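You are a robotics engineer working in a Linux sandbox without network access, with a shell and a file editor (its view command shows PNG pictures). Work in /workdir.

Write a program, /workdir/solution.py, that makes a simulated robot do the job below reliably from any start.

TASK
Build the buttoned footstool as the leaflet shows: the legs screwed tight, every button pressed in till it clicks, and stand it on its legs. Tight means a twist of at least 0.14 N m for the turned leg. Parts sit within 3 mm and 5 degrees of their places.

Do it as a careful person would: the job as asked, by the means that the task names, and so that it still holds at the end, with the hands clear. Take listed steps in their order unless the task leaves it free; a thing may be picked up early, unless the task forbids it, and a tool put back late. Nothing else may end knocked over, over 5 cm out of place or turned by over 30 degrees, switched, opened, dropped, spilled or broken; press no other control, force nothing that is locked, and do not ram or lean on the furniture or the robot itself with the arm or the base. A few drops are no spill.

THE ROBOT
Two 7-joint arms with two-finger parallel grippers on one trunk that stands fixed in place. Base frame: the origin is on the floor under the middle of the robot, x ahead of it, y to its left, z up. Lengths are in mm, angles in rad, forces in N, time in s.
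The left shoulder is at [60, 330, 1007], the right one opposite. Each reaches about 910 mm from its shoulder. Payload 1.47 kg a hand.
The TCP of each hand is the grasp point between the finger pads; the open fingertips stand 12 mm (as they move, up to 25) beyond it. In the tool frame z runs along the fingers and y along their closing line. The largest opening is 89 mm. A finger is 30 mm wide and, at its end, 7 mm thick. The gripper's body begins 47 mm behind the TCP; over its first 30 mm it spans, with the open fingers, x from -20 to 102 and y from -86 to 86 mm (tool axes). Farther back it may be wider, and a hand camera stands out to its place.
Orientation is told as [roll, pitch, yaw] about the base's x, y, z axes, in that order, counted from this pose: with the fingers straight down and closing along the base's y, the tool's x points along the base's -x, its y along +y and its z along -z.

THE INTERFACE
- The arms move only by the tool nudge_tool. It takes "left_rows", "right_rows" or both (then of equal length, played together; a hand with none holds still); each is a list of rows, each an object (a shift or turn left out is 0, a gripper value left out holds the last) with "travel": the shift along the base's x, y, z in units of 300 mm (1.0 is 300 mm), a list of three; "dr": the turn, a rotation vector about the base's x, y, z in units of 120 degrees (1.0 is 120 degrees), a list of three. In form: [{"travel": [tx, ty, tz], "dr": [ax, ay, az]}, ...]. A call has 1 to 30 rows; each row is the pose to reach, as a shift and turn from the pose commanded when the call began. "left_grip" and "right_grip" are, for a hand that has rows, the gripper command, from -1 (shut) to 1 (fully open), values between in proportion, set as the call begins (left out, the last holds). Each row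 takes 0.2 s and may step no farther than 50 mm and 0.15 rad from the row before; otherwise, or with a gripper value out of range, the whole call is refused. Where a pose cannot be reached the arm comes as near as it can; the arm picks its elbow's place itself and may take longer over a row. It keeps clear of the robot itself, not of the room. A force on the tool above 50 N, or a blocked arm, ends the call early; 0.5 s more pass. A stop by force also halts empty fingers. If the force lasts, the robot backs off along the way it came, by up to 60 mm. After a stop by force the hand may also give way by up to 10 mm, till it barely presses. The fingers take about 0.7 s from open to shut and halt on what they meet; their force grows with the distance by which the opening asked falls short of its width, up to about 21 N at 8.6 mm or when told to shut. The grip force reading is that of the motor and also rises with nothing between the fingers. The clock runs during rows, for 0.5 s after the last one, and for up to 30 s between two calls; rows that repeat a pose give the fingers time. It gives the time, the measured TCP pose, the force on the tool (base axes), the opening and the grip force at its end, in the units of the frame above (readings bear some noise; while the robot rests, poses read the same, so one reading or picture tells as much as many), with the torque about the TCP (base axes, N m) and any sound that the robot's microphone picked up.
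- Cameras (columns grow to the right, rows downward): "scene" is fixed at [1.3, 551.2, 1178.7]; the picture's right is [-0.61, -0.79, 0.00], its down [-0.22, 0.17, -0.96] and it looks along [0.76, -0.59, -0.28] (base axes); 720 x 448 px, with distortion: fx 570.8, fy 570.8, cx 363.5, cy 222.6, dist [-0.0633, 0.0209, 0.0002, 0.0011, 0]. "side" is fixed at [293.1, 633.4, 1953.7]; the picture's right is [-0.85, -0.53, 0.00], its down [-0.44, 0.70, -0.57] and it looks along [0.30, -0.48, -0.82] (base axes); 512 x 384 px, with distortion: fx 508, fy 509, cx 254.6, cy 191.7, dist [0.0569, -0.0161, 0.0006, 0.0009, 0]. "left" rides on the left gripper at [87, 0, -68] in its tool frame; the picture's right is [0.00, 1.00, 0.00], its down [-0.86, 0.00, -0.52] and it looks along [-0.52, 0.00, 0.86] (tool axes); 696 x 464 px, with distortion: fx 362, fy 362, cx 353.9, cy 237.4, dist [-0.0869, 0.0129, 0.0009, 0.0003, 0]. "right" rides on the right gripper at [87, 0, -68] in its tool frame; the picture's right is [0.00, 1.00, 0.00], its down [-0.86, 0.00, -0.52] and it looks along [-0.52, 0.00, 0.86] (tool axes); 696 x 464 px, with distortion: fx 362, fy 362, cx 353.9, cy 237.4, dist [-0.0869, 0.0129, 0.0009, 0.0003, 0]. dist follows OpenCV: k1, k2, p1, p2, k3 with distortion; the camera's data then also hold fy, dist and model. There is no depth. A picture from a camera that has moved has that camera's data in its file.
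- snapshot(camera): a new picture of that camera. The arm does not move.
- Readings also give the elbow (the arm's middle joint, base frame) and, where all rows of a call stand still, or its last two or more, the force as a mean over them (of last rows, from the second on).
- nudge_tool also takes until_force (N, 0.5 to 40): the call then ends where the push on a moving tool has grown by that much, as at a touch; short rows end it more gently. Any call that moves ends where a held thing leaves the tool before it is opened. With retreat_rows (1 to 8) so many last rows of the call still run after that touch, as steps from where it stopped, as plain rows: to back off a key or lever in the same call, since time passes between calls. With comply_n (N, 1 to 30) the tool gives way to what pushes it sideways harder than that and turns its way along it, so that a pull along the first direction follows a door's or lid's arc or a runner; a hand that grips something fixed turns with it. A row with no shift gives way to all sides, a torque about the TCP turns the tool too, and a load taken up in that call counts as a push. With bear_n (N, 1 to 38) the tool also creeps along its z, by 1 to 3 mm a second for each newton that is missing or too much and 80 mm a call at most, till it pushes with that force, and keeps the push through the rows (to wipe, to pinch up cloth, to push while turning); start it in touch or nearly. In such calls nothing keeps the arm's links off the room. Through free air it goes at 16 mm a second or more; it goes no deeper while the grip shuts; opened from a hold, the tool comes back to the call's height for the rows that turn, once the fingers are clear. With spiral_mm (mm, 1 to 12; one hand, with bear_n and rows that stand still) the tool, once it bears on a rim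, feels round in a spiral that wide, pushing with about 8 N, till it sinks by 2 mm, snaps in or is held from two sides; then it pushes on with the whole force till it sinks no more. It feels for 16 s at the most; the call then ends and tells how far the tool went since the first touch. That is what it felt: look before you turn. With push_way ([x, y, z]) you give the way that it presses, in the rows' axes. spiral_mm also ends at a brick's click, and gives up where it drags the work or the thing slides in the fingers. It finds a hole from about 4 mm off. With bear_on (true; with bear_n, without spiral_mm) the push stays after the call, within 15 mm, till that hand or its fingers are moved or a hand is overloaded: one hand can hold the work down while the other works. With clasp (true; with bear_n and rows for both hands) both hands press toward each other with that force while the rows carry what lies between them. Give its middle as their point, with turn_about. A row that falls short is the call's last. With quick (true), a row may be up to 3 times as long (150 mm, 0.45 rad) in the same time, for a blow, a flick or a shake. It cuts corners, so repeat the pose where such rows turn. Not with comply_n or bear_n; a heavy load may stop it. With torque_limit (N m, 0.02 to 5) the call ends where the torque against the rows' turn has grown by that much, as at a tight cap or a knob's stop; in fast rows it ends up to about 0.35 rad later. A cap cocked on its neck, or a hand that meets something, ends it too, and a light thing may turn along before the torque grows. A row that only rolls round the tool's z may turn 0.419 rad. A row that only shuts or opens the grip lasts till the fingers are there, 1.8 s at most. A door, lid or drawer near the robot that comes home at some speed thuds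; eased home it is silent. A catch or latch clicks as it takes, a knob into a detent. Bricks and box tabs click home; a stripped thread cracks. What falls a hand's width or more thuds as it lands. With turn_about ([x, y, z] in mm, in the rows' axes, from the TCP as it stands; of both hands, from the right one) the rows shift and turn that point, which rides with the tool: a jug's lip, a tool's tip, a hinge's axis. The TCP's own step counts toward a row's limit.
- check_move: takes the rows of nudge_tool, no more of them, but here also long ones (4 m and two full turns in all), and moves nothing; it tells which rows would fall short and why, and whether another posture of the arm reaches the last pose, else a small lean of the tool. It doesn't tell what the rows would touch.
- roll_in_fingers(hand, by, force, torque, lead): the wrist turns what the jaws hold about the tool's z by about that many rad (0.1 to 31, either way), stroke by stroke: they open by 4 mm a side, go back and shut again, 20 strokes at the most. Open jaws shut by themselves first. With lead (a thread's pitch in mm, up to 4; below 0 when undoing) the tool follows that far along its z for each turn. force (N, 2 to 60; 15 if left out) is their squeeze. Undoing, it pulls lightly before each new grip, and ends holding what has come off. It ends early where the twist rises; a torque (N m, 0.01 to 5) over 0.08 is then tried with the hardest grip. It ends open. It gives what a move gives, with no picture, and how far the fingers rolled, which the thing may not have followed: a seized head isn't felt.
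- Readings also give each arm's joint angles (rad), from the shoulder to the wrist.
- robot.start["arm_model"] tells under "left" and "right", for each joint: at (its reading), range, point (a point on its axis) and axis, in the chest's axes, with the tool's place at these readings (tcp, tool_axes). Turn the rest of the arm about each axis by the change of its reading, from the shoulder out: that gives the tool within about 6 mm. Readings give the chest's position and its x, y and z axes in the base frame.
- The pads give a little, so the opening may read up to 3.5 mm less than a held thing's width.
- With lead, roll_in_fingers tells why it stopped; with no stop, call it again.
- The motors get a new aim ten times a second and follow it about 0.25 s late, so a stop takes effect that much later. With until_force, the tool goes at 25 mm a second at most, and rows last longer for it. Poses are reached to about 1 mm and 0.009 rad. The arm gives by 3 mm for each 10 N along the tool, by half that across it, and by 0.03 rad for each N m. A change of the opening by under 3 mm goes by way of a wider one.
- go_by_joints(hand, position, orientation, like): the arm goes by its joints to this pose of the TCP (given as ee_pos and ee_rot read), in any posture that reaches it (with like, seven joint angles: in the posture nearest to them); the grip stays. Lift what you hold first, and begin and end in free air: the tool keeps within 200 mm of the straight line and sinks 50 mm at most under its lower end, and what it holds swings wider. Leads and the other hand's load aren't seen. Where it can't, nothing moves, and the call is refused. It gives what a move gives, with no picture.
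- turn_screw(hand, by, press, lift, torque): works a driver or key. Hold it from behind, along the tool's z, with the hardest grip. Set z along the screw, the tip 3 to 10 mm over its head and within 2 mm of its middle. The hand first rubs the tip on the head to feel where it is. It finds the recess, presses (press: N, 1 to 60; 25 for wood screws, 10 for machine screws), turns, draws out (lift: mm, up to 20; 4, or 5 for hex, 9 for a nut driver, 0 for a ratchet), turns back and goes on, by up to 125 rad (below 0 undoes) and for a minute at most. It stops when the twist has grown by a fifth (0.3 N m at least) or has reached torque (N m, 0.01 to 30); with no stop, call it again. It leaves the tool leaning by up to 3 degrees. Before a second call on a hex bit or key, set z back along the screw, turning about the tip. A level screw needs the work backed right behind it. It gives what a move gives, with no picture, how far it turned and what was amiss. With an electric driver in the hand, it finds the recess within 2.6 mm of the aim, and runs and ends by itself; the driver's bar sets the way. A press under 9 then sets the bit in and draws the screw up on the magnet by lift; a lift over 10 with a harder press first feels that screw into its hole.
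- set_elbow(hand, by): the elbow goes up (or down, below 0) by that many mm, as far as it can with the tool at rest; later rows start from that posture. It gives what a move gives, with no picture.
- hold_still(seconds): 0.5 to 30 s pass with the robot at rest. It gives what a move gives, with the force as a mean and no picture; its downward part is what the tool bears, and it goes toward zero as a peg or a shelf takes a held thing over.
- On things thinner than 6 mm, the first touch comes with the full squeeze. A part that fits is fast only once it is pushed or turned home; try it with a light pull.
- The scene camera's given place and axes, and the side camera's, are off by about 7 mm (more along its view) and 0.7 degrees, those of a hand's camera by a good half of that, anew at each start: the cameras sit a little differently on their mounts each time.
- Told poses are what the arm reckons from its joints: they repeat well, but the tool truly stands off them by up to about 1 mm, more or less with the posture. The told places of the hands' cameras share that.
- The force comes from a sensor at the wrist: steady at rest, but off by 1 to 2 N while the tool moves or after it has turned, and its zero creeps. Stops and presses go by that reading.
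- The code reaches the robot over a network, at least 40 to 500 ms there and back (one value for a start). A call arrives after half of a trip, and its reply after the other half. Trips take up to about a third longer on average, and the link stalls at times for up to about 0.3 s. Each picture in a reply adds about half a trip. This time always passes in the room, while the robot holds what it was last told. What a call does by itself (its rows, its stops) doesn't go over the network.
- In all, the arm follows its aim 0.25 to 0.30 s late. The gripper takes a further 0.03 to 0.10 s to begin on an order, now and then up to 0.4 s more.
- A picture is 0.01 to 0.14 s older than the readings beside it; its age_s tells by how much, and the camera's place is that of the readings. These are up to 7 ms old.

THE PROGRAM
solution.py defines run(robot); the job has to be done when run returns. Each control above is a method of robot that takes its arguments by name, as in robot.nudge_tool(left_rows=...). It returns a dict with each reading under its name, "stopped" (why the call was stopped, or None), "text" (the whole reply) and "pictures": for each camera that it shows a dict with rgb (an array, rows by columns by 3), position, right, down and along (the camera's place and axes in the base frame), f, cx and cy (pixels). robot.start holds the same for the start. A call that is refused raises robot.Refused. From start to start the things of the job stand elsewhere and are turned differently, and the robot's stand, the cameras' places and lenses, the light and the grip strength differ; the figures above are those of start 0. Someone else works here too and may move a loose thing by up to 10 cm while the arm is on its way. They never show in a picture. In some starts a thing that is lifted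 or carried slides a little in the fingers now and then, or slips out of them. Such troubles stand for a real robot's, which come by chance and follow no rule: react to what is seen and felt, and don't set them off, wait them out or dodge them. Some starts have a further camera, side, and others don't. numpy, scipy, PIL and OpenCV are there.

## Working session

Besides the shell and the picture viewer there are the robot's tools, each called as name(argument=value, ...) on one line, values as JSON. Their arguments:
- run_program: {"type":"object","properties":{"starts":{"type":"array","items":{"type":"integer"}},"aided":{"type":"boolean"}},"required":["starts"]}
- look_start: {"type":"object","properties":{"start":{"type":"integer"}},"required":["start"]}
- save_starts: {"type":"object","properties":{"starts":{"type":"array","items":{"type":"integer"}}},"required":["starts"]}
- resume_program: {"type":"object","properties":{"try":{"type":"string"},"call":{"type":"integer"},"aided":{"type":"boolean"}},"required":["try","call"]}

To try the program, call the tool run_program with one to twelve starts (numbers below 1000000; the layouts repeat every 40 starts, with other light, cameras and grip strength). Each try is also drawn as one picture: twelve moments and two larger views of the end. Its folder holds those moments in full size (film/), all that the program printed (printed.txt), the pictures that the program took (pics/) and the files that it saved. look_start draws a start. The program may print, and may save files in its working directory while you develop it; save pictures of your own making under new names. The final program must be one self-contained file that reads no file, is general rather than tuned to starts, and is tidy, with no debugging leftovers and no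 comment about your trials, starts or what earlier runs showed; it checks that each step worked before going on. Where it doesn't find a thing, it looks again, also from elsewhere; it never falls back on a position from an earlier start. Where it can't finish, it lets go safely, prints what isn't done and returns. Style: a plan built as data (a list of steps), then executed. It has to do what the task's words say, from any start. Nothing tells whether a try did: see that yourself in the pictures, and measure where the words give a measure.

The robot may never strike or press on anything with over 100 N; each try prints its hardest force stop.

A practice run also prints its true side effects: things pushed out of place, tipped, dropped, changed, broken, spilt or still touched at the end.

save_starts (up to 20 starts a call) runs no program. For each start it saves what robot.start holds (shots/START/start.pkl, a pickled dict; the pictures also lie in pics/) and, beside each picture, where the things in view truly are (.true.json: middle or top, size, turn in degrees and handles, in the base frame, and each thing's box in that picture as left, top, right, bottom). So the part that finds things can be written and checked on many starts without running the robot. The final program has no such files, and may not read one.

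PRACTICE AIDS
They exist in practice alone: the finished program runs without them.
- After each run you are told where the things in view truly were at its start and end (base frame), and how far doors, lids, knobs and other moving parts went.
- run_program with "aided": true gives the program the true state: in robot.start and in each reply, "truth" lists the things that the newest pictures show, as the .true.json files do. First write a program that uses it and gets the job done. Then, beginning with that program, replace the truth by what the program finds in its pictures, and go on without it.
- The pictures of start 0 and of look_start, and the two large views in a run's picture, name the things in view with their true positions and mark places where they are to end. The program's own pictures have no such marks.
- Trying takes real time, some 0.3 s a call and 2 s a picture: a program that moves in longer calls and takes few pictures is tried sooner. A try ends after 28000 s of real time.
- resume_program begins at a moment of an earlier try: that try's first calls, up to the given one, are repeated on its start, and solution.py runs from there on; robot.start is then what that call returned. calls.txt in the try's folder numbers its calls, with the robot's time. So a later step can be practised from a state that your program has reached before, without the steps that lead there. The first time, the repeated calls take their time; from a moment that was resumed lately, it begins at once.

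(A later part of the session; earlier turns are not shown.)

run_program(starts=[41,42,45,49,50,51], aided=true)

```text
start 41: the program crashed; ended at 45 s after 27 calls; force stops 0; side effects: none; picture: runs/022_start41/film.png
truly, at the start (base frame, mm): footstool frame middle [742.0, 8.0, 789.0], turned -90.0 degrees; stool pad middle [751.0, 268.0, 799.0], turned 0.0 degrees; turned leg middle [663.0, -277.0, 824.0], turned -90.0 degrees; turned leg middle [662.0, -202.0, 824.0], turned -90.0 degrees; turned leg middle [748.0, -277.0, 824.0], turned -90.0 degrees; turned leg middle [747.0, -202.0, 824.0], turned -90.0 degrees; covered button middle [580.0, 175.0, 794.0], turned -90.0 degrees; covered button middle [580.0, 119.0, 794.0], turned -90.0 degrees; covered button middle [580.0, 63.0, 794.0], turned -90.0 degrees; covered button middle [580.0, 7.0, 794.0], turned -90.0 degrees; covered button middle [580.0, -49.0, 794.0], turned -90.0 degrees; covered button middle [581.0, -105.0, 794.0], turned -90.0 degrees; covered button middle [581.0, -161.0, 794.0], turned -90.0 degrees
truly, at the end (base frame, mm): footstool frame middle [742.0, 8.0, 789.0], turned -90.0 degrees; stool pad middle [751.0, 268.0, 799.0], turned 0.0 degrees; turned leg middle [663.0, -277.0, 824.0], turned -90.0 degrees; turned leg middle [662.0, -202.0, 824.0], turned -90.0 degrees; turned leg middle [748.0, -277.0, 824.0], turned -90.0 degrees; turned leg middle [747.0, -202.0, 824.0], turned -90.0 degrees; covered button middle [580.0, 175.0, 794.0], turned -90.0 degrees; covered button middle [580.0, 119.0, 794.0], turned -90.0 degrees; covered button middle [580.0, 63.0, 794.0], turned -90.0 degrees; covered button middle [580.0, 7.0, 794.0],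 turned -90.0 degrees; covered button middle [580.0, -49.0, 794.0], turned -90.0 degrees; covered button middle [581.0, -105.0, 794.0], turned -90.0 degrees; covered button middle [581.0, -161.0, 794.0], turned -90.0 degrees; grey job board middle [722.0, 8.0, 779.0], turned -90.0 degrees; leaflet middle [1039.0, 137.0, 893.0], turned -96.0 degrees
Traceback (most recent call last):
  File "solution.py", line 1595, in run
    while steps and carry_out(job, *steps[0]):
                    ~~~~~~~~~^^^^^^^^^^^^^^^^
  File "solution.py", line 1585, in carry_out
    step(job, *arguments)
    ~~~~^^^^^^^^^^^^^^^^^
  File "solution.py", line 1684, in go
    _dump(job, i + 1)
    ~~~~~^^^^^^^^^^^^
  File "solution.py", line 1676, in _dump
    _pk.dump({'call': _N[0], 'job': _en({k: v for k, v in job.__dict__.items() if k != 'rig'}), 'mounts': job.rig.mounts, 'tints': job.rig.tints, 'aim': _en(job.rig.aim),
    ~~~~~~~~^^^^^^^^^^^^^^^^^^^^^^^^^^^^^^^^^^^^^^^^^^^^^^^^^^^^^^^^^^^^^^^^^^^^^^^^^^^^^^^^^^^^^^^^^^^^^^^^^^^^^^^^^^^^^^^^^^^^^^^^^^^^^^^^^^^^^^^^^^^^^^^^^^^^^^^^^^^^^^
_pickle.PicklingError: Can't pickle <class '<run_path>.Pose'>: import of module '<run_path>' failed

start 42: the program crashed; ended at 49 s after 27 calls; force stops 0; side effects: none; picture: runs/022_start42/film.png
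truly, at the start (base frame, mm): footstool frame middle [723.0, -15.0, 789.0], turned -89.0 degrees; stool pad middle [729.0, 245.0, 799.0], turned 1.0 degrees; turned leg middle [648.0, -302.0, 824.0], turned -89.0 degrees; turned leg middle [647.0, -227.0, 824.0], turned -89.0 degrees; turned leg middle [733.0, -300.0, 824.0], turned -89.0 degrees; turned leg middle [732.0, -225.0, 824.0], turned -89.0 degrees; covered button middle [559.0, 149.0, 794.0], turned -89.0 degrees; covered button middle [560.0, 93.0, 794.0], turned -89.0 degrees; covered button middle [561.0, 37.0, 794.0], turned -89.0 degrees; covered button middle [561.0, -19.0, 794.0], turned -89.0 degrees; covered button middle [562.0, -75.0, 794.0], turned -89.0 degrees; covered button middle [563.0, -131.0, 794.0], turned -89.0 degrees; covered button middle [564.0, -187.0, 794.0], turned -89.0 degrees; grey job board middle [703.0, -16.0, 779.0], turned -89.0 degrees
truly, at the end (base frame, mm): footstool frame middle [723.0, -15.0, 789.0], turned -89.0 degrees; stool pad middle [729.0, 245.0, 799.0], turned 1.0 degrees; turned leg middle [648.0, -302.0, 824.0], turned -89.0 degrees; turned leg middle [647.0, -227.0, 824.0], turned -89.0 degrees; turned leg middle [733.0, -300.0, 824.0], turned -89.0 degrees; turned leg middle [732.0, -225.0, 824.0], turned -89.0 degrees; covered button middle [559.0, 149.0, 794.0], turned -89.0 degrees; covered button middle [560.0, 93.0, 794.0], turned -89.0 degrees; covered button middle [561.0, 37.0, 794.0], turned -89.0 degrees; covered button middle [561.0, -19.0, 794.0], turned -89.0 degrees; covered button middle [562.0, -75.0, 794.0], turned -89.0 degrees; covered button middle [563.0, -131.0, 794.0], turned -89.0 degrees; covered button middle [564.0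, -187.0, 794.0], turned -89.0 degrees; grey job board middle [703.0, -16.0, 779.0], turned -89.0 degrees; leaflet middle [1015.0, -47.0, 893.0], turned -96.0 degrees
Traceback (most recent call last):
  File "solution.py", line 1595, in run
    while steps and carry_out(job, *steps[0]):
                    ~~~~~~~~~^^^^^^^^^^^^^^^^
  File "solution.py", line 1585, in carry_out
    step(job, *arguments)
    ~~~~^^^^^^^^^^^^^^^^^
  File "solution.py", line 1684, in go
    _dump(job, i + 1)
    ~~~~~^^^^^^^^^^^^
  File "solution.py", line 1676, in _dump
    _pk.dump({'call': _N[0], 'job': _en({k: v for k, v in job.__dict__.items() if k != 'rig'}), 'mounts': job.rig.mounts, 'tints': job.rig.tints, 'aim': _en(job.rig.aim),
    ~~~~~~~~^^^^^^^^^^^^^^^^^^^^^^^^^^^^^^^^^^^^^^^^^^^^^^^^^^^^^^^^^^^^^^^^^^^^^^^^^^^^^^^^^^^^^^^^^^^^^^^^^^^^^^^^^^^^^^^^^^^^^^^^^^^^^^^^^^^^^^^^^^^^^^^^^^^^^^^^^^^^^^
_pickle.PicklingError: Can't pickle <class '<run_path>.Pose'>: import of module '<run_path>' failed

start 45: the program crashed; ended at 51 s after 27 calls; force stops 0; side effects: none; picture: runs/022_start45/film.png
truly, at the start (base frame, mm): footstool frame middle [738.0, -13.0, 789.0], turned -87.0 degrees; stool pad middle [736.0, 247.0, 799.0], turned 3.0 degrees; turned leg middle [670.0, -301.0, 824.0], turned -87.0 degrees; turned leg middle [667.0, -226.0, 824.0], turned -87.0 degrees; turned leg middle [755.0, -297.0, 824.0], turned -87.0 degrees; turned leg middle [752.0, -222.0, 824.0], turned -87.0 degrees; covered button middle [569.0, 147.0, 794.0], turned -87.0 degrees; covered button middle [571.0, 91.0, 794.0], turned -87.0 degrees; covered button middle [574.0, 35.0, 794.0], turned -87.0 degrees; covered button middle [576.0, -21.0, 794.0], turned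 -87.0 degrees; covered button middle [579.0, -77.0, 794.0], turned -87.0 degrees; covered button middle [581.0, -133.0, 794.0], turned -87.0 degrees; covered button middle [584.0, -189.0, 794.0], turned -87.0 degrees; grey job board middle [718.0, -14.0, 779.0], turned -87.0 degrees
truly, at the end (base frame, mm): footstool frame middle [738.0, -13.0, 789.0], turned -87.0 degrees; stool pad middle [736.0, 247.0, 799.0], turned 3.0 degrees; turned leg middle [670.0, -301.0, 824.0], turned -87.0 degrees; turned leg middle [667.0, -226.0, 824.0], turned -87.0 degrees; turned leg middle [755.0, -297.0, 824.0], turned -87.0 degrees; turned leg middle [752.0, -222.0, 824.0], turned -87.0 degrees; covered button middle [569.0, 147.0, 794.0], turned -87.0 degrees; covered button middle [571.0, 91.0, 794.0], turned -87.0 degrees; covered button middle [574.0, 35.0, 794.0], turned -87.0 degrees; covered button middle [576.0, -21.0, 794.0], turned -87.0 degrees; covered button middle [579.0, -77.0, 794.0], turned -87.0 degrees; covered button middle [581.0, -133.0, 794.0], turned -87.0 degrees; covered button middle [584.0, -189.0, 794.0], turned -87.0 degrees; grey job board middle [718.0, -14.0, 779.0], turned -87.0 degrees; leaflet middle [1073.0, 9.0, 893.0], turned -86.0 degrees
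Traceback (most recent call last):
  File "solution.py", line 1595, in run
    while steps and carry_out(job, *steps[0]):
                    ~~~~~~~~~^^^^^^^^^^^^^^^^
  File "solution.py", line 1585, in carry_out
    step(job, *arguments)
    ~~~~^^^^^^^^^^^^^^^^^
  File "solution.py", line 1684, in go
    _dump(job, i + 1)
    ~~~~~^^^^^^^^^^^^
  File "solution.py", line 1676, in _dump
    _pk.dump({'call': _N[0], 'job': _en({k: v for k, v in job.__dict__.items() if k != 'rig'}), 'mounts': job.rig.mounts, 'tints': job.rig.tints, 'aim': _en(job.rig.aim),
    ~~~~~~~~^^^^^^^^^^^^^^^^^^^^^^^^^^^^^^^^^^^^^^^^^^^^^^^^^^^^^^^^^^^^^^^^^^^^^^^^^^^^^^^^^^^^^^^^^^^^^^^^^^^^^^^^^^^^^^^^^^^^^^^^^^^^^^^^^^^^^^^^^^^^^^^^^^^^^^^^^^^^^^
_pickle.PicklingError: Can't pickle <class '<run_path>.Pose'>: import of module '<run_path>' failed

start 49: the program crashed; ended at 48 s after 27 calls; force stops 0; side effects: none; picture: runs/022_start49/film.png
truly, at the start (base frame, mm): footstool frame middle [730.0, 24.0, 789.0], turned -88.0 degrees; stool pad middle [731.0, 284.0, 799.0], turned 2.0 degrees; turned leg middle [660.0, -264.0, 824.0], turned -88.0 degrees; turned leg middle [658.0, -189.0, 824.0], turned -88.0 degrees; turned leg middle [745.0, -261.0, 824.0], turned -88.0 degrees; turned leg middle [743.0, -186.0, 824.0], turned -88.0 degrees; covered button middle [563.0, 185.0, 794.0], turned -88.0 degrees; covered button middle [565.0, 129.0, 794.0], turned -88.0 degrees; covered button middle [567.0, 73.0, 794.0], turned -88.0 degrees; covered button middle [569.0, 17.0, 794.0], turned -88.0 degrees; covered button middle [571.0, -39.0, 794.0], turned -88.0 degrees; covered button middle [573.0, -95.0, 794.0], turned -88.0 degrees; covered button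 middle [575.0, -151.0, 794.0], turned -88.0 degrees
truly, at the end (base frame, mm): footstool frame middle [730.0, 24.0, 789.0], turned -88.0 degrees; stool pad middle [731.0, 284.0, 799.0], turned 2.0 degrees; turned leg middle [660.0, -264.0, 824.0], turned -88.0 degrees; turned leg middle [658.0, -189.0, 824.0], turned -88.0 degrees; turned leg middle [745.0, -261.0, 824.0], turned -88.0 degrees; turned leg middle [743.0, -186.0, 824.0], turned -88.0 degrees; covered button middle [563.0, 185.0, 794.0], turned -88.0 degrees; covered button middle [565.0, 129.0, 794.0], turned -88.0 degrees; covered button middle [567.0, 73.0, 794.0], turned -88.0 degrees; covered button middle [569.0, 17.0, 794.0], turned -88.0 degrees; covered button middle [571.0, -39.0, 794.0], turned -88.0 degrees; covered button middle [573.0, -95.0, 794.0], turned -88.0 degrees; covered button middle [575.0, -151.0, 794.0], turned -88.0 degrees; grey job board middle [710.0, 23.0, 779.0], turned -88.0 degrees; leaflet middle [1045.0, 17.0, 893.0], turned -90.0 degrees
Traceback (most recent call last):
  File "solution.py", line 1595, in run
    while steps and carry_out(job, *steps[0]):
                    ~~~~~~~~~^^^^^^^^^^^^^^^^
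  File "solution.py", line 1585, in carry_out
    step(job, *arguments)
    ~~~~^^^^^^^^^^^^^^^^^
  File "solution.py", line 1684, in go
    _dump(job, i + 1)
    ~~~~~^^^^^^^^^^^^
  File "solution.py", line 1676, in _dump
    _pk.dump({'call': _N[0], 'job': _en({k: v for k, v in job.__dict__.items() if k != 'rig'}), 'mounts': job.rig.mounts, 'tints': job.rig.tints, 'aim': _en(job.rig.aim),
    ~~~~~~~~^^^^^^^^^^^^^^^^^^^^^^^^^^^^^^^^^^^^^^^^^^^^^^^^^^^^^^^^^^^^^^^^^^^^^^^^^^^^^^^^^^^^^^^^^^^^^^^^^^^^^^^^^^^^^^^^^^^^^^^^^^^^^^^^^^^^^^^^^^^^^^^^^^^^^^^^^^^^^^
_pickle.PicklingError: Can't pickle <class '<run_path>.Pose'>: import of module '<run_path>' failed

start 50: the program crashed; ended at 43 s after 27 calls; force stops 0; side effects: none; picture: runs/022_start50/film.png
truly, at the start (base frame, mm): footstool frame middle [743.0, -7.0, 789.0], turned -93.0 degrees; stool pad middle [767.0, 252.0, 799.0], turned -3.0 degrees; turned leg middle [648.0, -288.0, 824.0], turned -93.0 degrees; turned leg middle [652.0, -213.0, 824.0], turned -93.0 degrees; turned leg middle [732.0, -292.0, 824.0], turned -93.0 degrees; turned leg middle [737.0, -217.0, 824.0], turned -93.0 degrees; covered button middle [591.0, 168.0, 794.0], turned -93.0 degrees; covered button middle [588.0, 112.0, 794.0], turned -93.0 degrees; covered button middle [585.0, 57.0, 794.0], turned -93.0 degrees; covered button middle [582.0, 1.0, 794.0], turned -93.0 degrees; covered button middle [579.0, -55.0, 794.0], turned -93.0 degrees; covered button middle [575.0, -111.0, 794.0], turned -93.0 degrees; covered button middle [572.0, -167.0, 794.0], turned -93.0 degrees; grey job board middle [723.0, -6.0, 779.0], turned -93.0 degrees
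truly, at the end (base frame, mm): footstool frame middle [743.0, -7.0, 789.0], turned -93.0 degrees; stool pad middle [767.0, 252.0, 799.0], turned -3.0 degrees; turned leg middle [648.0, -288.0, 824.0], turned -93.0 degrees; turned leg middle [652.0, -213.0, 824.0], turned -93.0 degrees; turned leg middle [732.0, -292.0, 824.0], turned -93.0 degrees; turned leg middle [737.0, -217.0, 824.0], turned -93.0 degrees; covered button middle [591.0, 168.0, 794.0], turned -93.0 degrees; covered button middle [588.0, 112.0, 794.0], turned -93.0 degrees; covered button middle [585.0, 57.0, 794.0], turned -93.0 degrees; covered button middle [582.0, 1.0, 794.0], turned -93.0 degrees; covered button middle [579.0, -55.0, 794.0], turned -93.0 degrees; covered button middle [575.0, -111.0, 794.0], turned -93.0 degrees; covered button middle [572.0, -167.0, 794.0], turned -93.0 degrees; grey job board middle [723.0, -6.0, 779.0], turned -93.0 degrees; leaflet middle [1061.0, 73.0, 893.0], turned -87.0 degrees
Traceback (most recent call last):
  File "solution.py", line 1595, in run
    while steps and carry_out(job, *steps[0]):
                    ~~~~~~~~~^^^^^^^^^^^^^^^^
  File "solution.py", line 1585, in carry_out
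    step(job, *arguments)
    ~~~~^^^^^^^^^^^^^^^^^
  File "solution.py", line 1684, in go
    _dump(job, i + 1)
    ~~~~~^^^^^^^^^^^^
  File "solution.py", line 1676, in _dump
    _pk.dump({'call': _N[0], 'job': _en({k: v for k, v in job.__dict__.items() if k != 'rig'}), 'mounts': job.rig.mounts, 'tints': job.rig.tints, 'aim': _en(job.rig.aim),
    ~~~~~~~~^^^^^^^^^^^^^^^^^^^^^^^^^^^^^^^^^^^^^^^^^^^^^^^^^^^^^^^^^^^^^^^^^^^^^^^^^^^^^^^^^^^^^^^^^^^^^^^^^^^^^^^^^^^^^^^^^^^^^^^^^^^^^^^^^^^^^^^^^^^^^^^^^^^^^^^^^^^^^^
_pickle.PicklingError: Can't pickle <class '<run_path>.Pose'>: import of module '<run_path>' failed

start 51: the program crashed; ended at 53 s after 27 calls; force stops 0; side effects: none; picture: runs/022_start51/film.png
truly, at the start (base frame, mm): footstool frame middle [731.0, 10.0, 789.0], turned -92.0 degrees; stool pad middle [751.0, 270.0, 799.0], turned -2.0 degrees; turned leg middle [640.0, -271.0, 824.0], turned -92.0 degrees; turned leg middle [643.0, -196.0, 824.0], turned -92.0 degrees; turned leg middle [725.0, -275.0, 824.0], turned -92.0 degrees; turned leg middle [728.0, -200.0, 824.0], turned -92.0 degrees; covered button middle [576.0, 184.0, 794.0], turned -92.0 degrees; covered button middle [574.0, 128.0, 794.0], turned -92.0 degrees; covered button middle [572.0, 72.0, 794.0], turned -92.0 degrees; covered button middle [570.0, 16.0, 794.0], turned -92.0 degrees; covered button middle [568.0, -40.0, 794.0], turned -92.0 degrees; covered button middle [565.0, -96.0, 794.0], turned -92.0 degrees; covered button middle [563.0, -152.0, 794.0], turned -92.0 degrees; grey job board middle [711.0, 11.0, 779.0], turned -92.0 degrees
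truly, at the end (base frame, mm): footstool frame middle [731.0, 10.0, 789.0], turned -92.0 degrees; stool pad middle [751.0, 270.0, 799.0], turned -2.0 degrees; turned leg middle [640.0, -271.0, 824.0], turned -92.0 degrees; turned leg middle [643.0, -196.0, 824.0], turned -92.0 degrees; turned leg middle [725.0, -275.0, 824.0], turned -92.0 degrees; turned leg middle [728.0, -200.0, 824.0], turned -92.0 degrees; covered button middle [576.0, 184.0, 794.0], turned -92.0 degrees; covered button middle [574.0, 128.0, 794.0], turned -92.0 degrees; covered button middle [572.0, 72.0, 794.0], turned -92.0 degrees; covered button middle [570.0, 16.0, 794.0], turned -92.0 degrees; covered button middle [568.0, -40.0, 794.0], turned -92.0 degrees; covered button middle [565.0, -96.0, 794.0], turned -92.0 degrees; covered button middle [563.0, -152.0, 794.0], turned -92.0 degrees; grey job board middle [711.0, 11.0, 779.0], turned -92.0 degrees; leaflet middle [1035.0, 64.0, 893.0], turned -84.0 degrees
Traceback (most recent call last):
  File "solution.py", line 1595, in run
    while steps and carry_out(job, *steps[0]):
                    ~~~~~~~~~^^^^^^^^^^^^^^^^
  File "solution.py", line 1585, in carry_out
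    step(job, *arguments)
    ~~~~^^^^^^^^^^^^^^^^^
  File "solution.py", line 1684, in go
    _dump(job, i + 1)
    ~~~~~^^^^^^^^^^^^
  File "solution.py", line 1676, in _dump
    _pk.dump({'call': _N[0], 'job': _en({k: v for k, v in job.__dict__.items() if k != 'rig'}), 'mounts': job.rig.mounts, 'tints': job.rig.tints, 'aim': _en(job.rig.aim),
    ~~~~~~~~^^^^^^^^^^^^^^^^^^^^^^^^^^^^^^^^^^^^^^^^^^^^^^^^^^^^^^^^^^^^^^^^^^^^^^^^^^^^^^^^^^^^^^^^^^^^^^^^^^^^^^^^^^^^^^^^^^^^^^^^^^^^^^^^^^^^^^^^^^^^^^^^^^^^^^^^^^^^^^
_pickle.PicklingError: Can't pickle <class '<run_path>.Pose'>: import of module '<run_path>' failed
```

```bash
cd /workdir && ls && wc -l src/*.py && cat dev/hook.py && cat dev/mk.py && cat dev/x5.py
```

```text
dev
my
pics
runs
shots
solution.py
src
start0
   94 src/a_base.py
  161 src/b_rig.py
  212 src/c_view.py
  232 src/d_find.py
   85 src/d_room.py
  767 src/e_job.py
   53 src/f_plan.py
 1604 total


# ======== dev hook
import pickle as _pk, traceback as _tb, time as _tm
np.set_printoptions(precision=2, suppress=True, linewidth=200)
_N = [_BASE]; _TR = {}
def log(*a):
    with open('log.txt', 'a') as f: print('   #', *[round(float(x), 2) if isinstance(x, float) else x for x in a], file=f)
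_call = Rig.call
def _logged(self, name, **kw):
    try: o = _call(self, name, **kw)
    except Trouble as e:
        log('REFUSED', e); raise
    _N[0] += 1
    with open('log.txt', 'a') as f:
        if name == 'snapshot':
            print(_N[0], 'snap', kw['camera'], file=f)
            _pk.dump({'pic': o['pictures'][kw['camera']], 'cam': kw['camera'], 'truth': o.get('truth'), 'mounts': self.mounts, 'tints': self.tints, 'read': {k: v for k, v in self.reply.items() if k != 'pictures'}}, open('v%03d.pkl' % _N[0], 'wb'))
            for t in o.get('truth') or []:
                k = (t['name'], tuple(t['centre']), t['yaw'], t['tilt'])
                if k not in _TR and 'board' not in t['name'] and 'leaflet' not in t['name']:
                    _TR[k] = 1; print('      TRUE', *k, t['foot_top_z'], file=f)
        elif 'left_ee_pos' in o:
            hs = [h for h in SIDE if h + '_rows' in kw or kw.get('hand') == h] or list(SIDE)
            for h in hs:
                print(_N[0], name[:5], h[0].upper(), 't', o['t'], o[h + '_ee_pos'], 'F', o[h + '_force'], 'T', o[h + '_wrist_torque'], 'w', o[h + '_width'], 'g', o[h + '_grip_force'], 'q', np.round(o[h + '_joint angles'], 1).tolist(), 'ey', round(o[h + '_elbow'][1]), file=f)
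            ex = [l for l in o['text'].split('\n') if not l.startswith(('left_', 'right_', 't:', 'chest', 'pictures', 'truth', 'left joints allow', 'right joints allow'))]
            if ex: print('      !', ' | '.join(ex).replace("the force on the tool changed by as much as was asked; the commanded pose now lies on the row's line, as far along as the tool got", 'touch')[:500], file=f)
        else: print(_N[0], name, o['text'][:300].replace('\n', ' | '), file=f)
    return o
Rig.call = _logged
_init = Job.__init__
def _init2(self, robot):
    st = _pk.loads(_STATE) if _STATE else None
    if st:
        for k, v in st['start'].items(): robot.start[k] = v
    _init(self, robot)
    for t in robot.start.get('truth') or []: _TR[(t['name'], tuple(t['centre']), t['yaw'], t['tilt'])] = 1
    if st:
        self.__dict__.update(_un(st['job'])); self.rig.mounts = st['mounts']; self.rig.tints = st.get('tints', self.rig.tints); self.rig.aim = _un(st['aim'])
Job.__init__ = _init2
def _en(v):
    if isinstance(v, Pose): return ('POSE', v.at.tolist(), v.axes.tolist())
    if isinstance(v, dict): return {k: _en(x) for k, x in v.items()}
    if isinstance(v, list): return [_en(x) for x in v]
    return v
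def _un(v):
    if isinstance(v, tuple) and len(v) == 3 and isinstance(v[0], str) and v[0] == 'POSE': return Pose(v[1], v[2])
    if isinstance(v, dict): return {k: _un(x) for k, x in v.items()}
    if isinstance(v, list): return [_un(x) for x in v]
    return v
def _dump(job, i):
    _pk.dump({'call': _N[0], 'job': _en({k: v for k, v in job.__dict__.items() if k != 'rig'}), 'mounts': job.rig.mounts, 'tints': job.rig.tints, 'aim': _en(job.rig.aim),
              'start': {k: job.rig.robot.start[k] for k in ('arm_model', 'chest position', 'chest axes')}}, open('state_%d.pkl' % i, 'wb'))
def _wrap(i, name, step):
    def go(job, *a):
        log('=== STEP', i, name, 'call', _N[0], 't', job.rig.reply['t'], 'cpu %.0f' % _tm.process_time())
        try: r = step(job, *a)
        except Exception as e:
            log('TROUBLE', repr(e), _tb.format_exc() if not isinstance(e, Trouble) else [f.name for f in _tb.extract_tb(e.__traceback__)]); raise
        _dump(job, i + 1)
        return r
    return go
PLAN = [(s[0], _wrap(i, s[0], s[1]), *s[2:]) for i, s in enumerate(PLAN)][_FIRST:_LAST]
"""mk.py [--from RUN STEP] [--to STEP] [--extra FILE] [--final]"""
import sys,glob,pickle
a=sys.argv[1:]
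s=''.join(open(f).read() for f in sorted(glob.glob('/workdir/src/*.py')))
if '--final' not in a:
    st,first,base,last=b'',0,0,None
    if '--from' in a:
        run,first=a[a.index('--from')+1],int(a[a.index('--from')+2])
        st=open(f'{run}/state_{first}.pkl','rb').read(); base=pickle.loads(st)['call']; print('resume',run,'call',base)
    if '--to' in a: last=int(a[a.index('--to')+1])
    if '--extra' in a: s+='\n\n'+open(a[a.index('--extra')+1]).read()
    s+=f'\n_STATE={st!r}\n_FIRST={first}\n_LAST={last}\n_BASE={base}\n'+open('/workdir/dev/hook.py').read()
compile(s,'s','exec'); open('/workdir/solution.py','w').write(s)
_pick = Job.pick_leg
def _pick2(job, lean):
    _pick(job, lean); rig = job.rig
    rng = np.random.default_rng(int(job.frame.at[0] * 100) + len(job.filled))
    hand = LEFT if len(job.filled) == 2 else RIGHT
    index = min(set(range(4)) - set(job.filled), key=lambda f: flat_distance(job.frame.world(SOCKETS[f]), rig.arms[hand].shoulder))
    first = rig.aim[RIGHT]; last = Pose(at_height(job.frame.world(SOCKETS[index]), first.at[2]), first.axes)
    s = rng.uniform(0.0, 0.8)
    rig.move(RIGHT, first.toward(last, s), step=25)
    rig.move(RIGHT, first.toward(last, s + 0.2), 40, step=rng.uniform(8, 25))
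    raise Trouble("forced drop")
Job.pick_leg = _pick2
```

```bash
cd /workdir && cat dev/env.py && cat dev/ed.py && cat dev/lg.sh && cat src/a_base.py src/f_plan.py
```

```text
import glob,pickle,time,sys
for _f in sorted(glob.glob('/workdir/src/*.py')): exec(compile(open(_f).read(),_f,'exec'))
np.set_printoptions(precision=2,suppress=True,linewidth=200)
log=print
def loadv(f,mount=None):
    d=pickle.load(open(f,'rb')); cam=d.get('cam') or ('left' if 'left' in f else 'right')
    v=View(d['pic'],cam,mount if mount is not None else d.get('mounts',{}).get(cam,np.zeros(6)),d.get('tints',{}).get(cam,0.2)); v.truth=d['truth']; v.read=r=d['read']; v.cam=cam
    if cam in SIDE:
        v.tool=Pose(r[cam+'_ee_pos'],Rot.from_euler('xyz',r[cam+'_ee_rot']).as_matrix()@DOWN); v.hide_fingers(v.tool,r[cam+'_width'])
    return v
_s=pickle.load(open('/workdir/shots/0/start.pkl','rb'))
ARMS={h:Arm(_s['arm_model'][h],Pose(_s['chest position'])) for h in SIDE}
def track(hand,q,path):
    A=ARMS[hand]; out=[]
    for g in path:
        for _ in range(12):
            t,j=A.forward(q); e=np.r_[g.at-t.at,200*t.turn_to(g)]
            if np.linalg.norm(e)<0.2: break
            J=np.array([ (lambda u: np.r_[u.at-t.at,200*t.turn_to(u)]/1e-4)(A.forward(q+1e-4*np.eye(7)[i])[0]) for i in range(7)]).T
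            d=J.T@np.linalg.solve(J@J.T+25*np.eye(6),e); q=q+d*min(1,0.2/np.abs(d).max())
        out.append((q,j,np.linalg.norm(e)))
    return out
def crop(v,pts,zoom=4,pad=15,size=None,gain=1.0):
    pts=np.reshape(pts,(-1,2)); c=(pts.min(0)+pts.max(0))/2; r=size or int((pts.max(0)-pts.min(0)).max()/2+pad)
    M=np.array([[zoom,0,zoom*(r-c[0])],[0,zoom,zoom*(r-c[1])]],float)
    im=cv2.warpAffine(np.clip(v.rgb[...,::-1]*gain,0,255).astype(np.uint8),M,(2*r*zoom,2*r*zoom),flags=cv2.INTER_CUBIC)
    for p in pts: cv2.circle(im,tuple(np.round(M@np.r_[p,1]).astype(int)),1,(0,255,255),-1)
    return im
def _un(v):
    if isinstance(v, tuple) and len(v) == 3 and isinstance(v[0], str) and v[0] == 'POSE': return Pose(v[1], v[2])
    if isinstance(v, dict): return {k: _un(x) for k, x in v.items()}
    if isinstance(v, list): return [_un(x) for x in v]
    return v
def state(run,i): return _un(pickle.load(open(f'runs/{run}/state_{i}.pkl','rb')))
def before(run,key):
    out=[]
    for l in open(f'runs/{run}/log.txt'):
        if ' snap ' in l and l[0].isdigit(): last=f'runs/{run}/v{int(l.split()[0]):03d}.pkl'
        if l.startswith('   # '+key): out.append(last)
    return out
def true(v,name): return [np.array(x['centre']) for x in v.truth if name in x['name']]
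def tourviews(run,k=0):
    last=before(run,'stock')[k]; fs=sorted(glob.glob(f'runs/{run}/v*.pkl')); i=fs.index(last); return [loadv(f) for f in fs[i-9:i+1]]
class Mock(Rig):
    def __init__(self):
        self.arms=ARMS; self.aim={h:Pose(REST[h],tool_axes(0,0,SIDE[h]*150)) for h in SIDE}; self.w=dict.fromkeys(SIDE,50)
    def pose(self,h): return self.aim[h]
    def width(self,h): return max(self.w[h],26)
    def holds(self,h): return self.w[h]==0
    def travel(self,h,g,swivel=0):
        q=self.arms[h].posture(g,swivel)
        if q is None: raise Trouble('reach')
        if np.linalg.norm(g.at-REST[h])>5: print('      travel',h,g.at.round(),q)
        self.aim[h]=g
    def follow(self,paths,widths=None,**k):
        for h,p in paths.items():
            self.aim[h]=p[-1]
            if widths and widths.get(h) is not None: self.w[h]=widths[h]
def mockjob(run,step):
    job=Job.__new__(Job); job.__dict__.update(state(run,step)['job']); job.rig=Mock(); s1=state(run,1)['job']
    if 'room' in job.__dict__: job.bounds=job.__dict__.pop('room')
    job.fixtures=[(job.board + -9 * Z, 999, 999), (job.board @ Pose(142 * X), 170, 355),(job.board + 30 * Z, 15, 195), (Pose(np.mean(s1['legs'], axis=0), job.board.axes), 68, 63),*[(s1['pad'] @ Pose([x, 0, -PAD_THICKNESS]), 8, 60) for x in (70, -70)]]
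    return job
def sub(path, old, new):
    s=open(path).read(); assert s.count(old)==1,(path,old[:60],s.count(old)); open(path,'w').write(s.replace(old,new))
def between(path,a,b,new):
    s=open(path).read(); assert s.count(a)==1,(a,s.count(a)); i=s.index(a); j=s.index(b,i+1) if b else len(s); open(path,'w').write(s[:i]+new+s[j:])
A,B,C,D,E,F=['/workdir/src/'+n+'.py' for n in 'a_base b_rig c_view d_find e_job f_plan'.split()]
R='/workdir/src/d_room.py'
#!/bin/bash
# lg.sh RUN from to
awk "/$2/,/$3/" runs/$1/log.txt | sed -E 's/ T \[[^]]*\]//; s/ q \[[^]]*\] ey -?[0-9]+//; s/\.0([,)])/\1/g; s/  +/ /g' | cut -c1-140
"""Builds the buttoned footstool: legs, turning it over, pad, buttons.

Lengths are in mm and angles in degrees, unless a name says otherwise.
"""
import re

import cv2
import numpy as np
from scipy.ndimage import gaussian_filter, gaussian_filter1d
from scipy.optimize import least_squares
from scipy.spatial import cKDTree
from scipy.spatial.transform import Rotation as Rot

LEFT, RIGHT = "left", "right"
SIDE = {LEFT: 1, RIGHT: -1}
X, Y, Z = np.eye(3)


class Trouble(Exception):
    """A step did not work out."""


# ---------------------------------------------------------------- geometry

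def unit(vector):
    return np.asarray(vector, float) / np.linalg.norm(vector)


def across(axis):
    """Two unit columns at right angles to an axis and to each other."""
    first = unit(np.cross(axis, np.eye(3)[np.abs(axis).argmin()]))
    return np.c_[first, np.cross(axis, first)]


def turn(axis, angle):
    return Rot.from_rotvec(unit(axis) * np.radians(angle)).as_matrix()


def heading(vector):
    return np.degrees(np.arctan2(vector[1], vector[0]))


def wrap(angle, period=360):
    return (angle + period / 2) % period - period / 2


def flat_distance(a, b):
    return np.linalg.norm(np.subtract(a, b)[..., :2], axis=-1)


def at_height(point, height):
    return np.array([point[0], point[1], height], float)


class Pose:
    """A place and three axes (the columns of a rotation)."""

    def __init__(self, at, axes=np.eye(3)):
        self.at = np.array(at, float)
        self.axes = np.array(axes, float)

    def __matmul__(self, other):
        return Pose(self.world(other.at), self.axes @ other.axes)

    def __add__(self, shift):
        return Pose(self.at + shift, self.axes)

    def inverse(self):
        return Pose(-self.at @ self.axes, self.axes.T)

    def world(self, points):
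        return np.asarray(points, float) @ self.axes.T + self.at

    def local(self, points):
        return (np.asarray(points, float) - self.at) @ self.axes

    def back(self, distance):
        return self + -distance * self.axes[:, 2]

    def swung(self, point, axis, angle):
        rotation = turn(axis, angle)
        return Pose(point + rotation @ (self.at - point), rotation @ self.axes)

    def dipped(self, angle):
        return self.swung(self.at, np.cross(Z, self.axes[:, 2]), angle)

    def turn_to(self, other):
        return Rot.from_matrix(other.axes @ self.axes.T).as_rotvec()

    def toward(self, other, share):
        return Pose(self.at + share * (other.at - self.at),
                    Rot.from_rotvec(share * self.turn_to(other)).as_matrix() @ self.axes)


# ---------------------------------------------------------------- the plan

ATTEMPTS = 4
BUTTON_ORDER = {"middle left": 2, "middle": 0, "middle right": 1,
                "far left": 5, "far right": 3, "near left": 6, "near right": 4}

PLAN = [
    ("find the parts", Job.survey, ()),
    ("set the first leg in", Job.set_leg, (RIGHT,)),
    ("screw the first leg tight", Job.screw_leg, (RIGHT,)),
    ("slide the frame a quarter round", Job.turn_frame, (1,)),
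    ("set the second leg in", Job.set_leg, (RIGHT,)),
    ("screw the second leg tight", Job.screw_leg, (RIGHT,)),
    ("slide the frame another quarter round", Job.turn_frame, (2,)),
    ("set the third leg in", Job.set_leg, (LEFT,)),
    ("screw the third leg tight", Job.screw_leg, (LEFT,)),
    ("set the fourth leg in", Job.set_leg, (RIGHT,)),
    ("screw the fourth leg tight", Job.screw_leg, (RIGHT,)),
    ("stand the stool on its legs", Job.turn_over, ()),
    ("lay the pad in", Job.fit_pad, ()),
    *[(f"{verb} the {place} button in", step, (index,)) for place, index in BUTTON_ORDER.items()
      for verb, step in (("set", Job.set_button), ("press", Job.press_button))],
    ("look the stool over", Job.inspect, ()),
]


def carry_out(job, name, step, arguments):
    """Does one step, after trouble with a fresh look at everything. Tells whether it worked."""
    for attempt in range(ATTEMPTS):
        try:
            if attempt:
                job.let_go(keep=True)
                job.take_stock()
            step(job, *arguments)
            return True
        except Trouble as trouble:
            print(f"Trouble with '{name}': {trouble}")
    return False


def run(robot):
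    job = Job(robot)
    steps = list(PLAN)
    while steps and carry_out(job, *steps[0]):
        steps.pop(0)
    if not steps:
        print("The footstool is built and stands on its legs.")
        return
    try:
        job.let_go()
    except Trouble as trouble:
        print(f"Trouble with letting go: {trouble}")
    print("Not done: " + "; ".join(name for name, *_ in steps))
```

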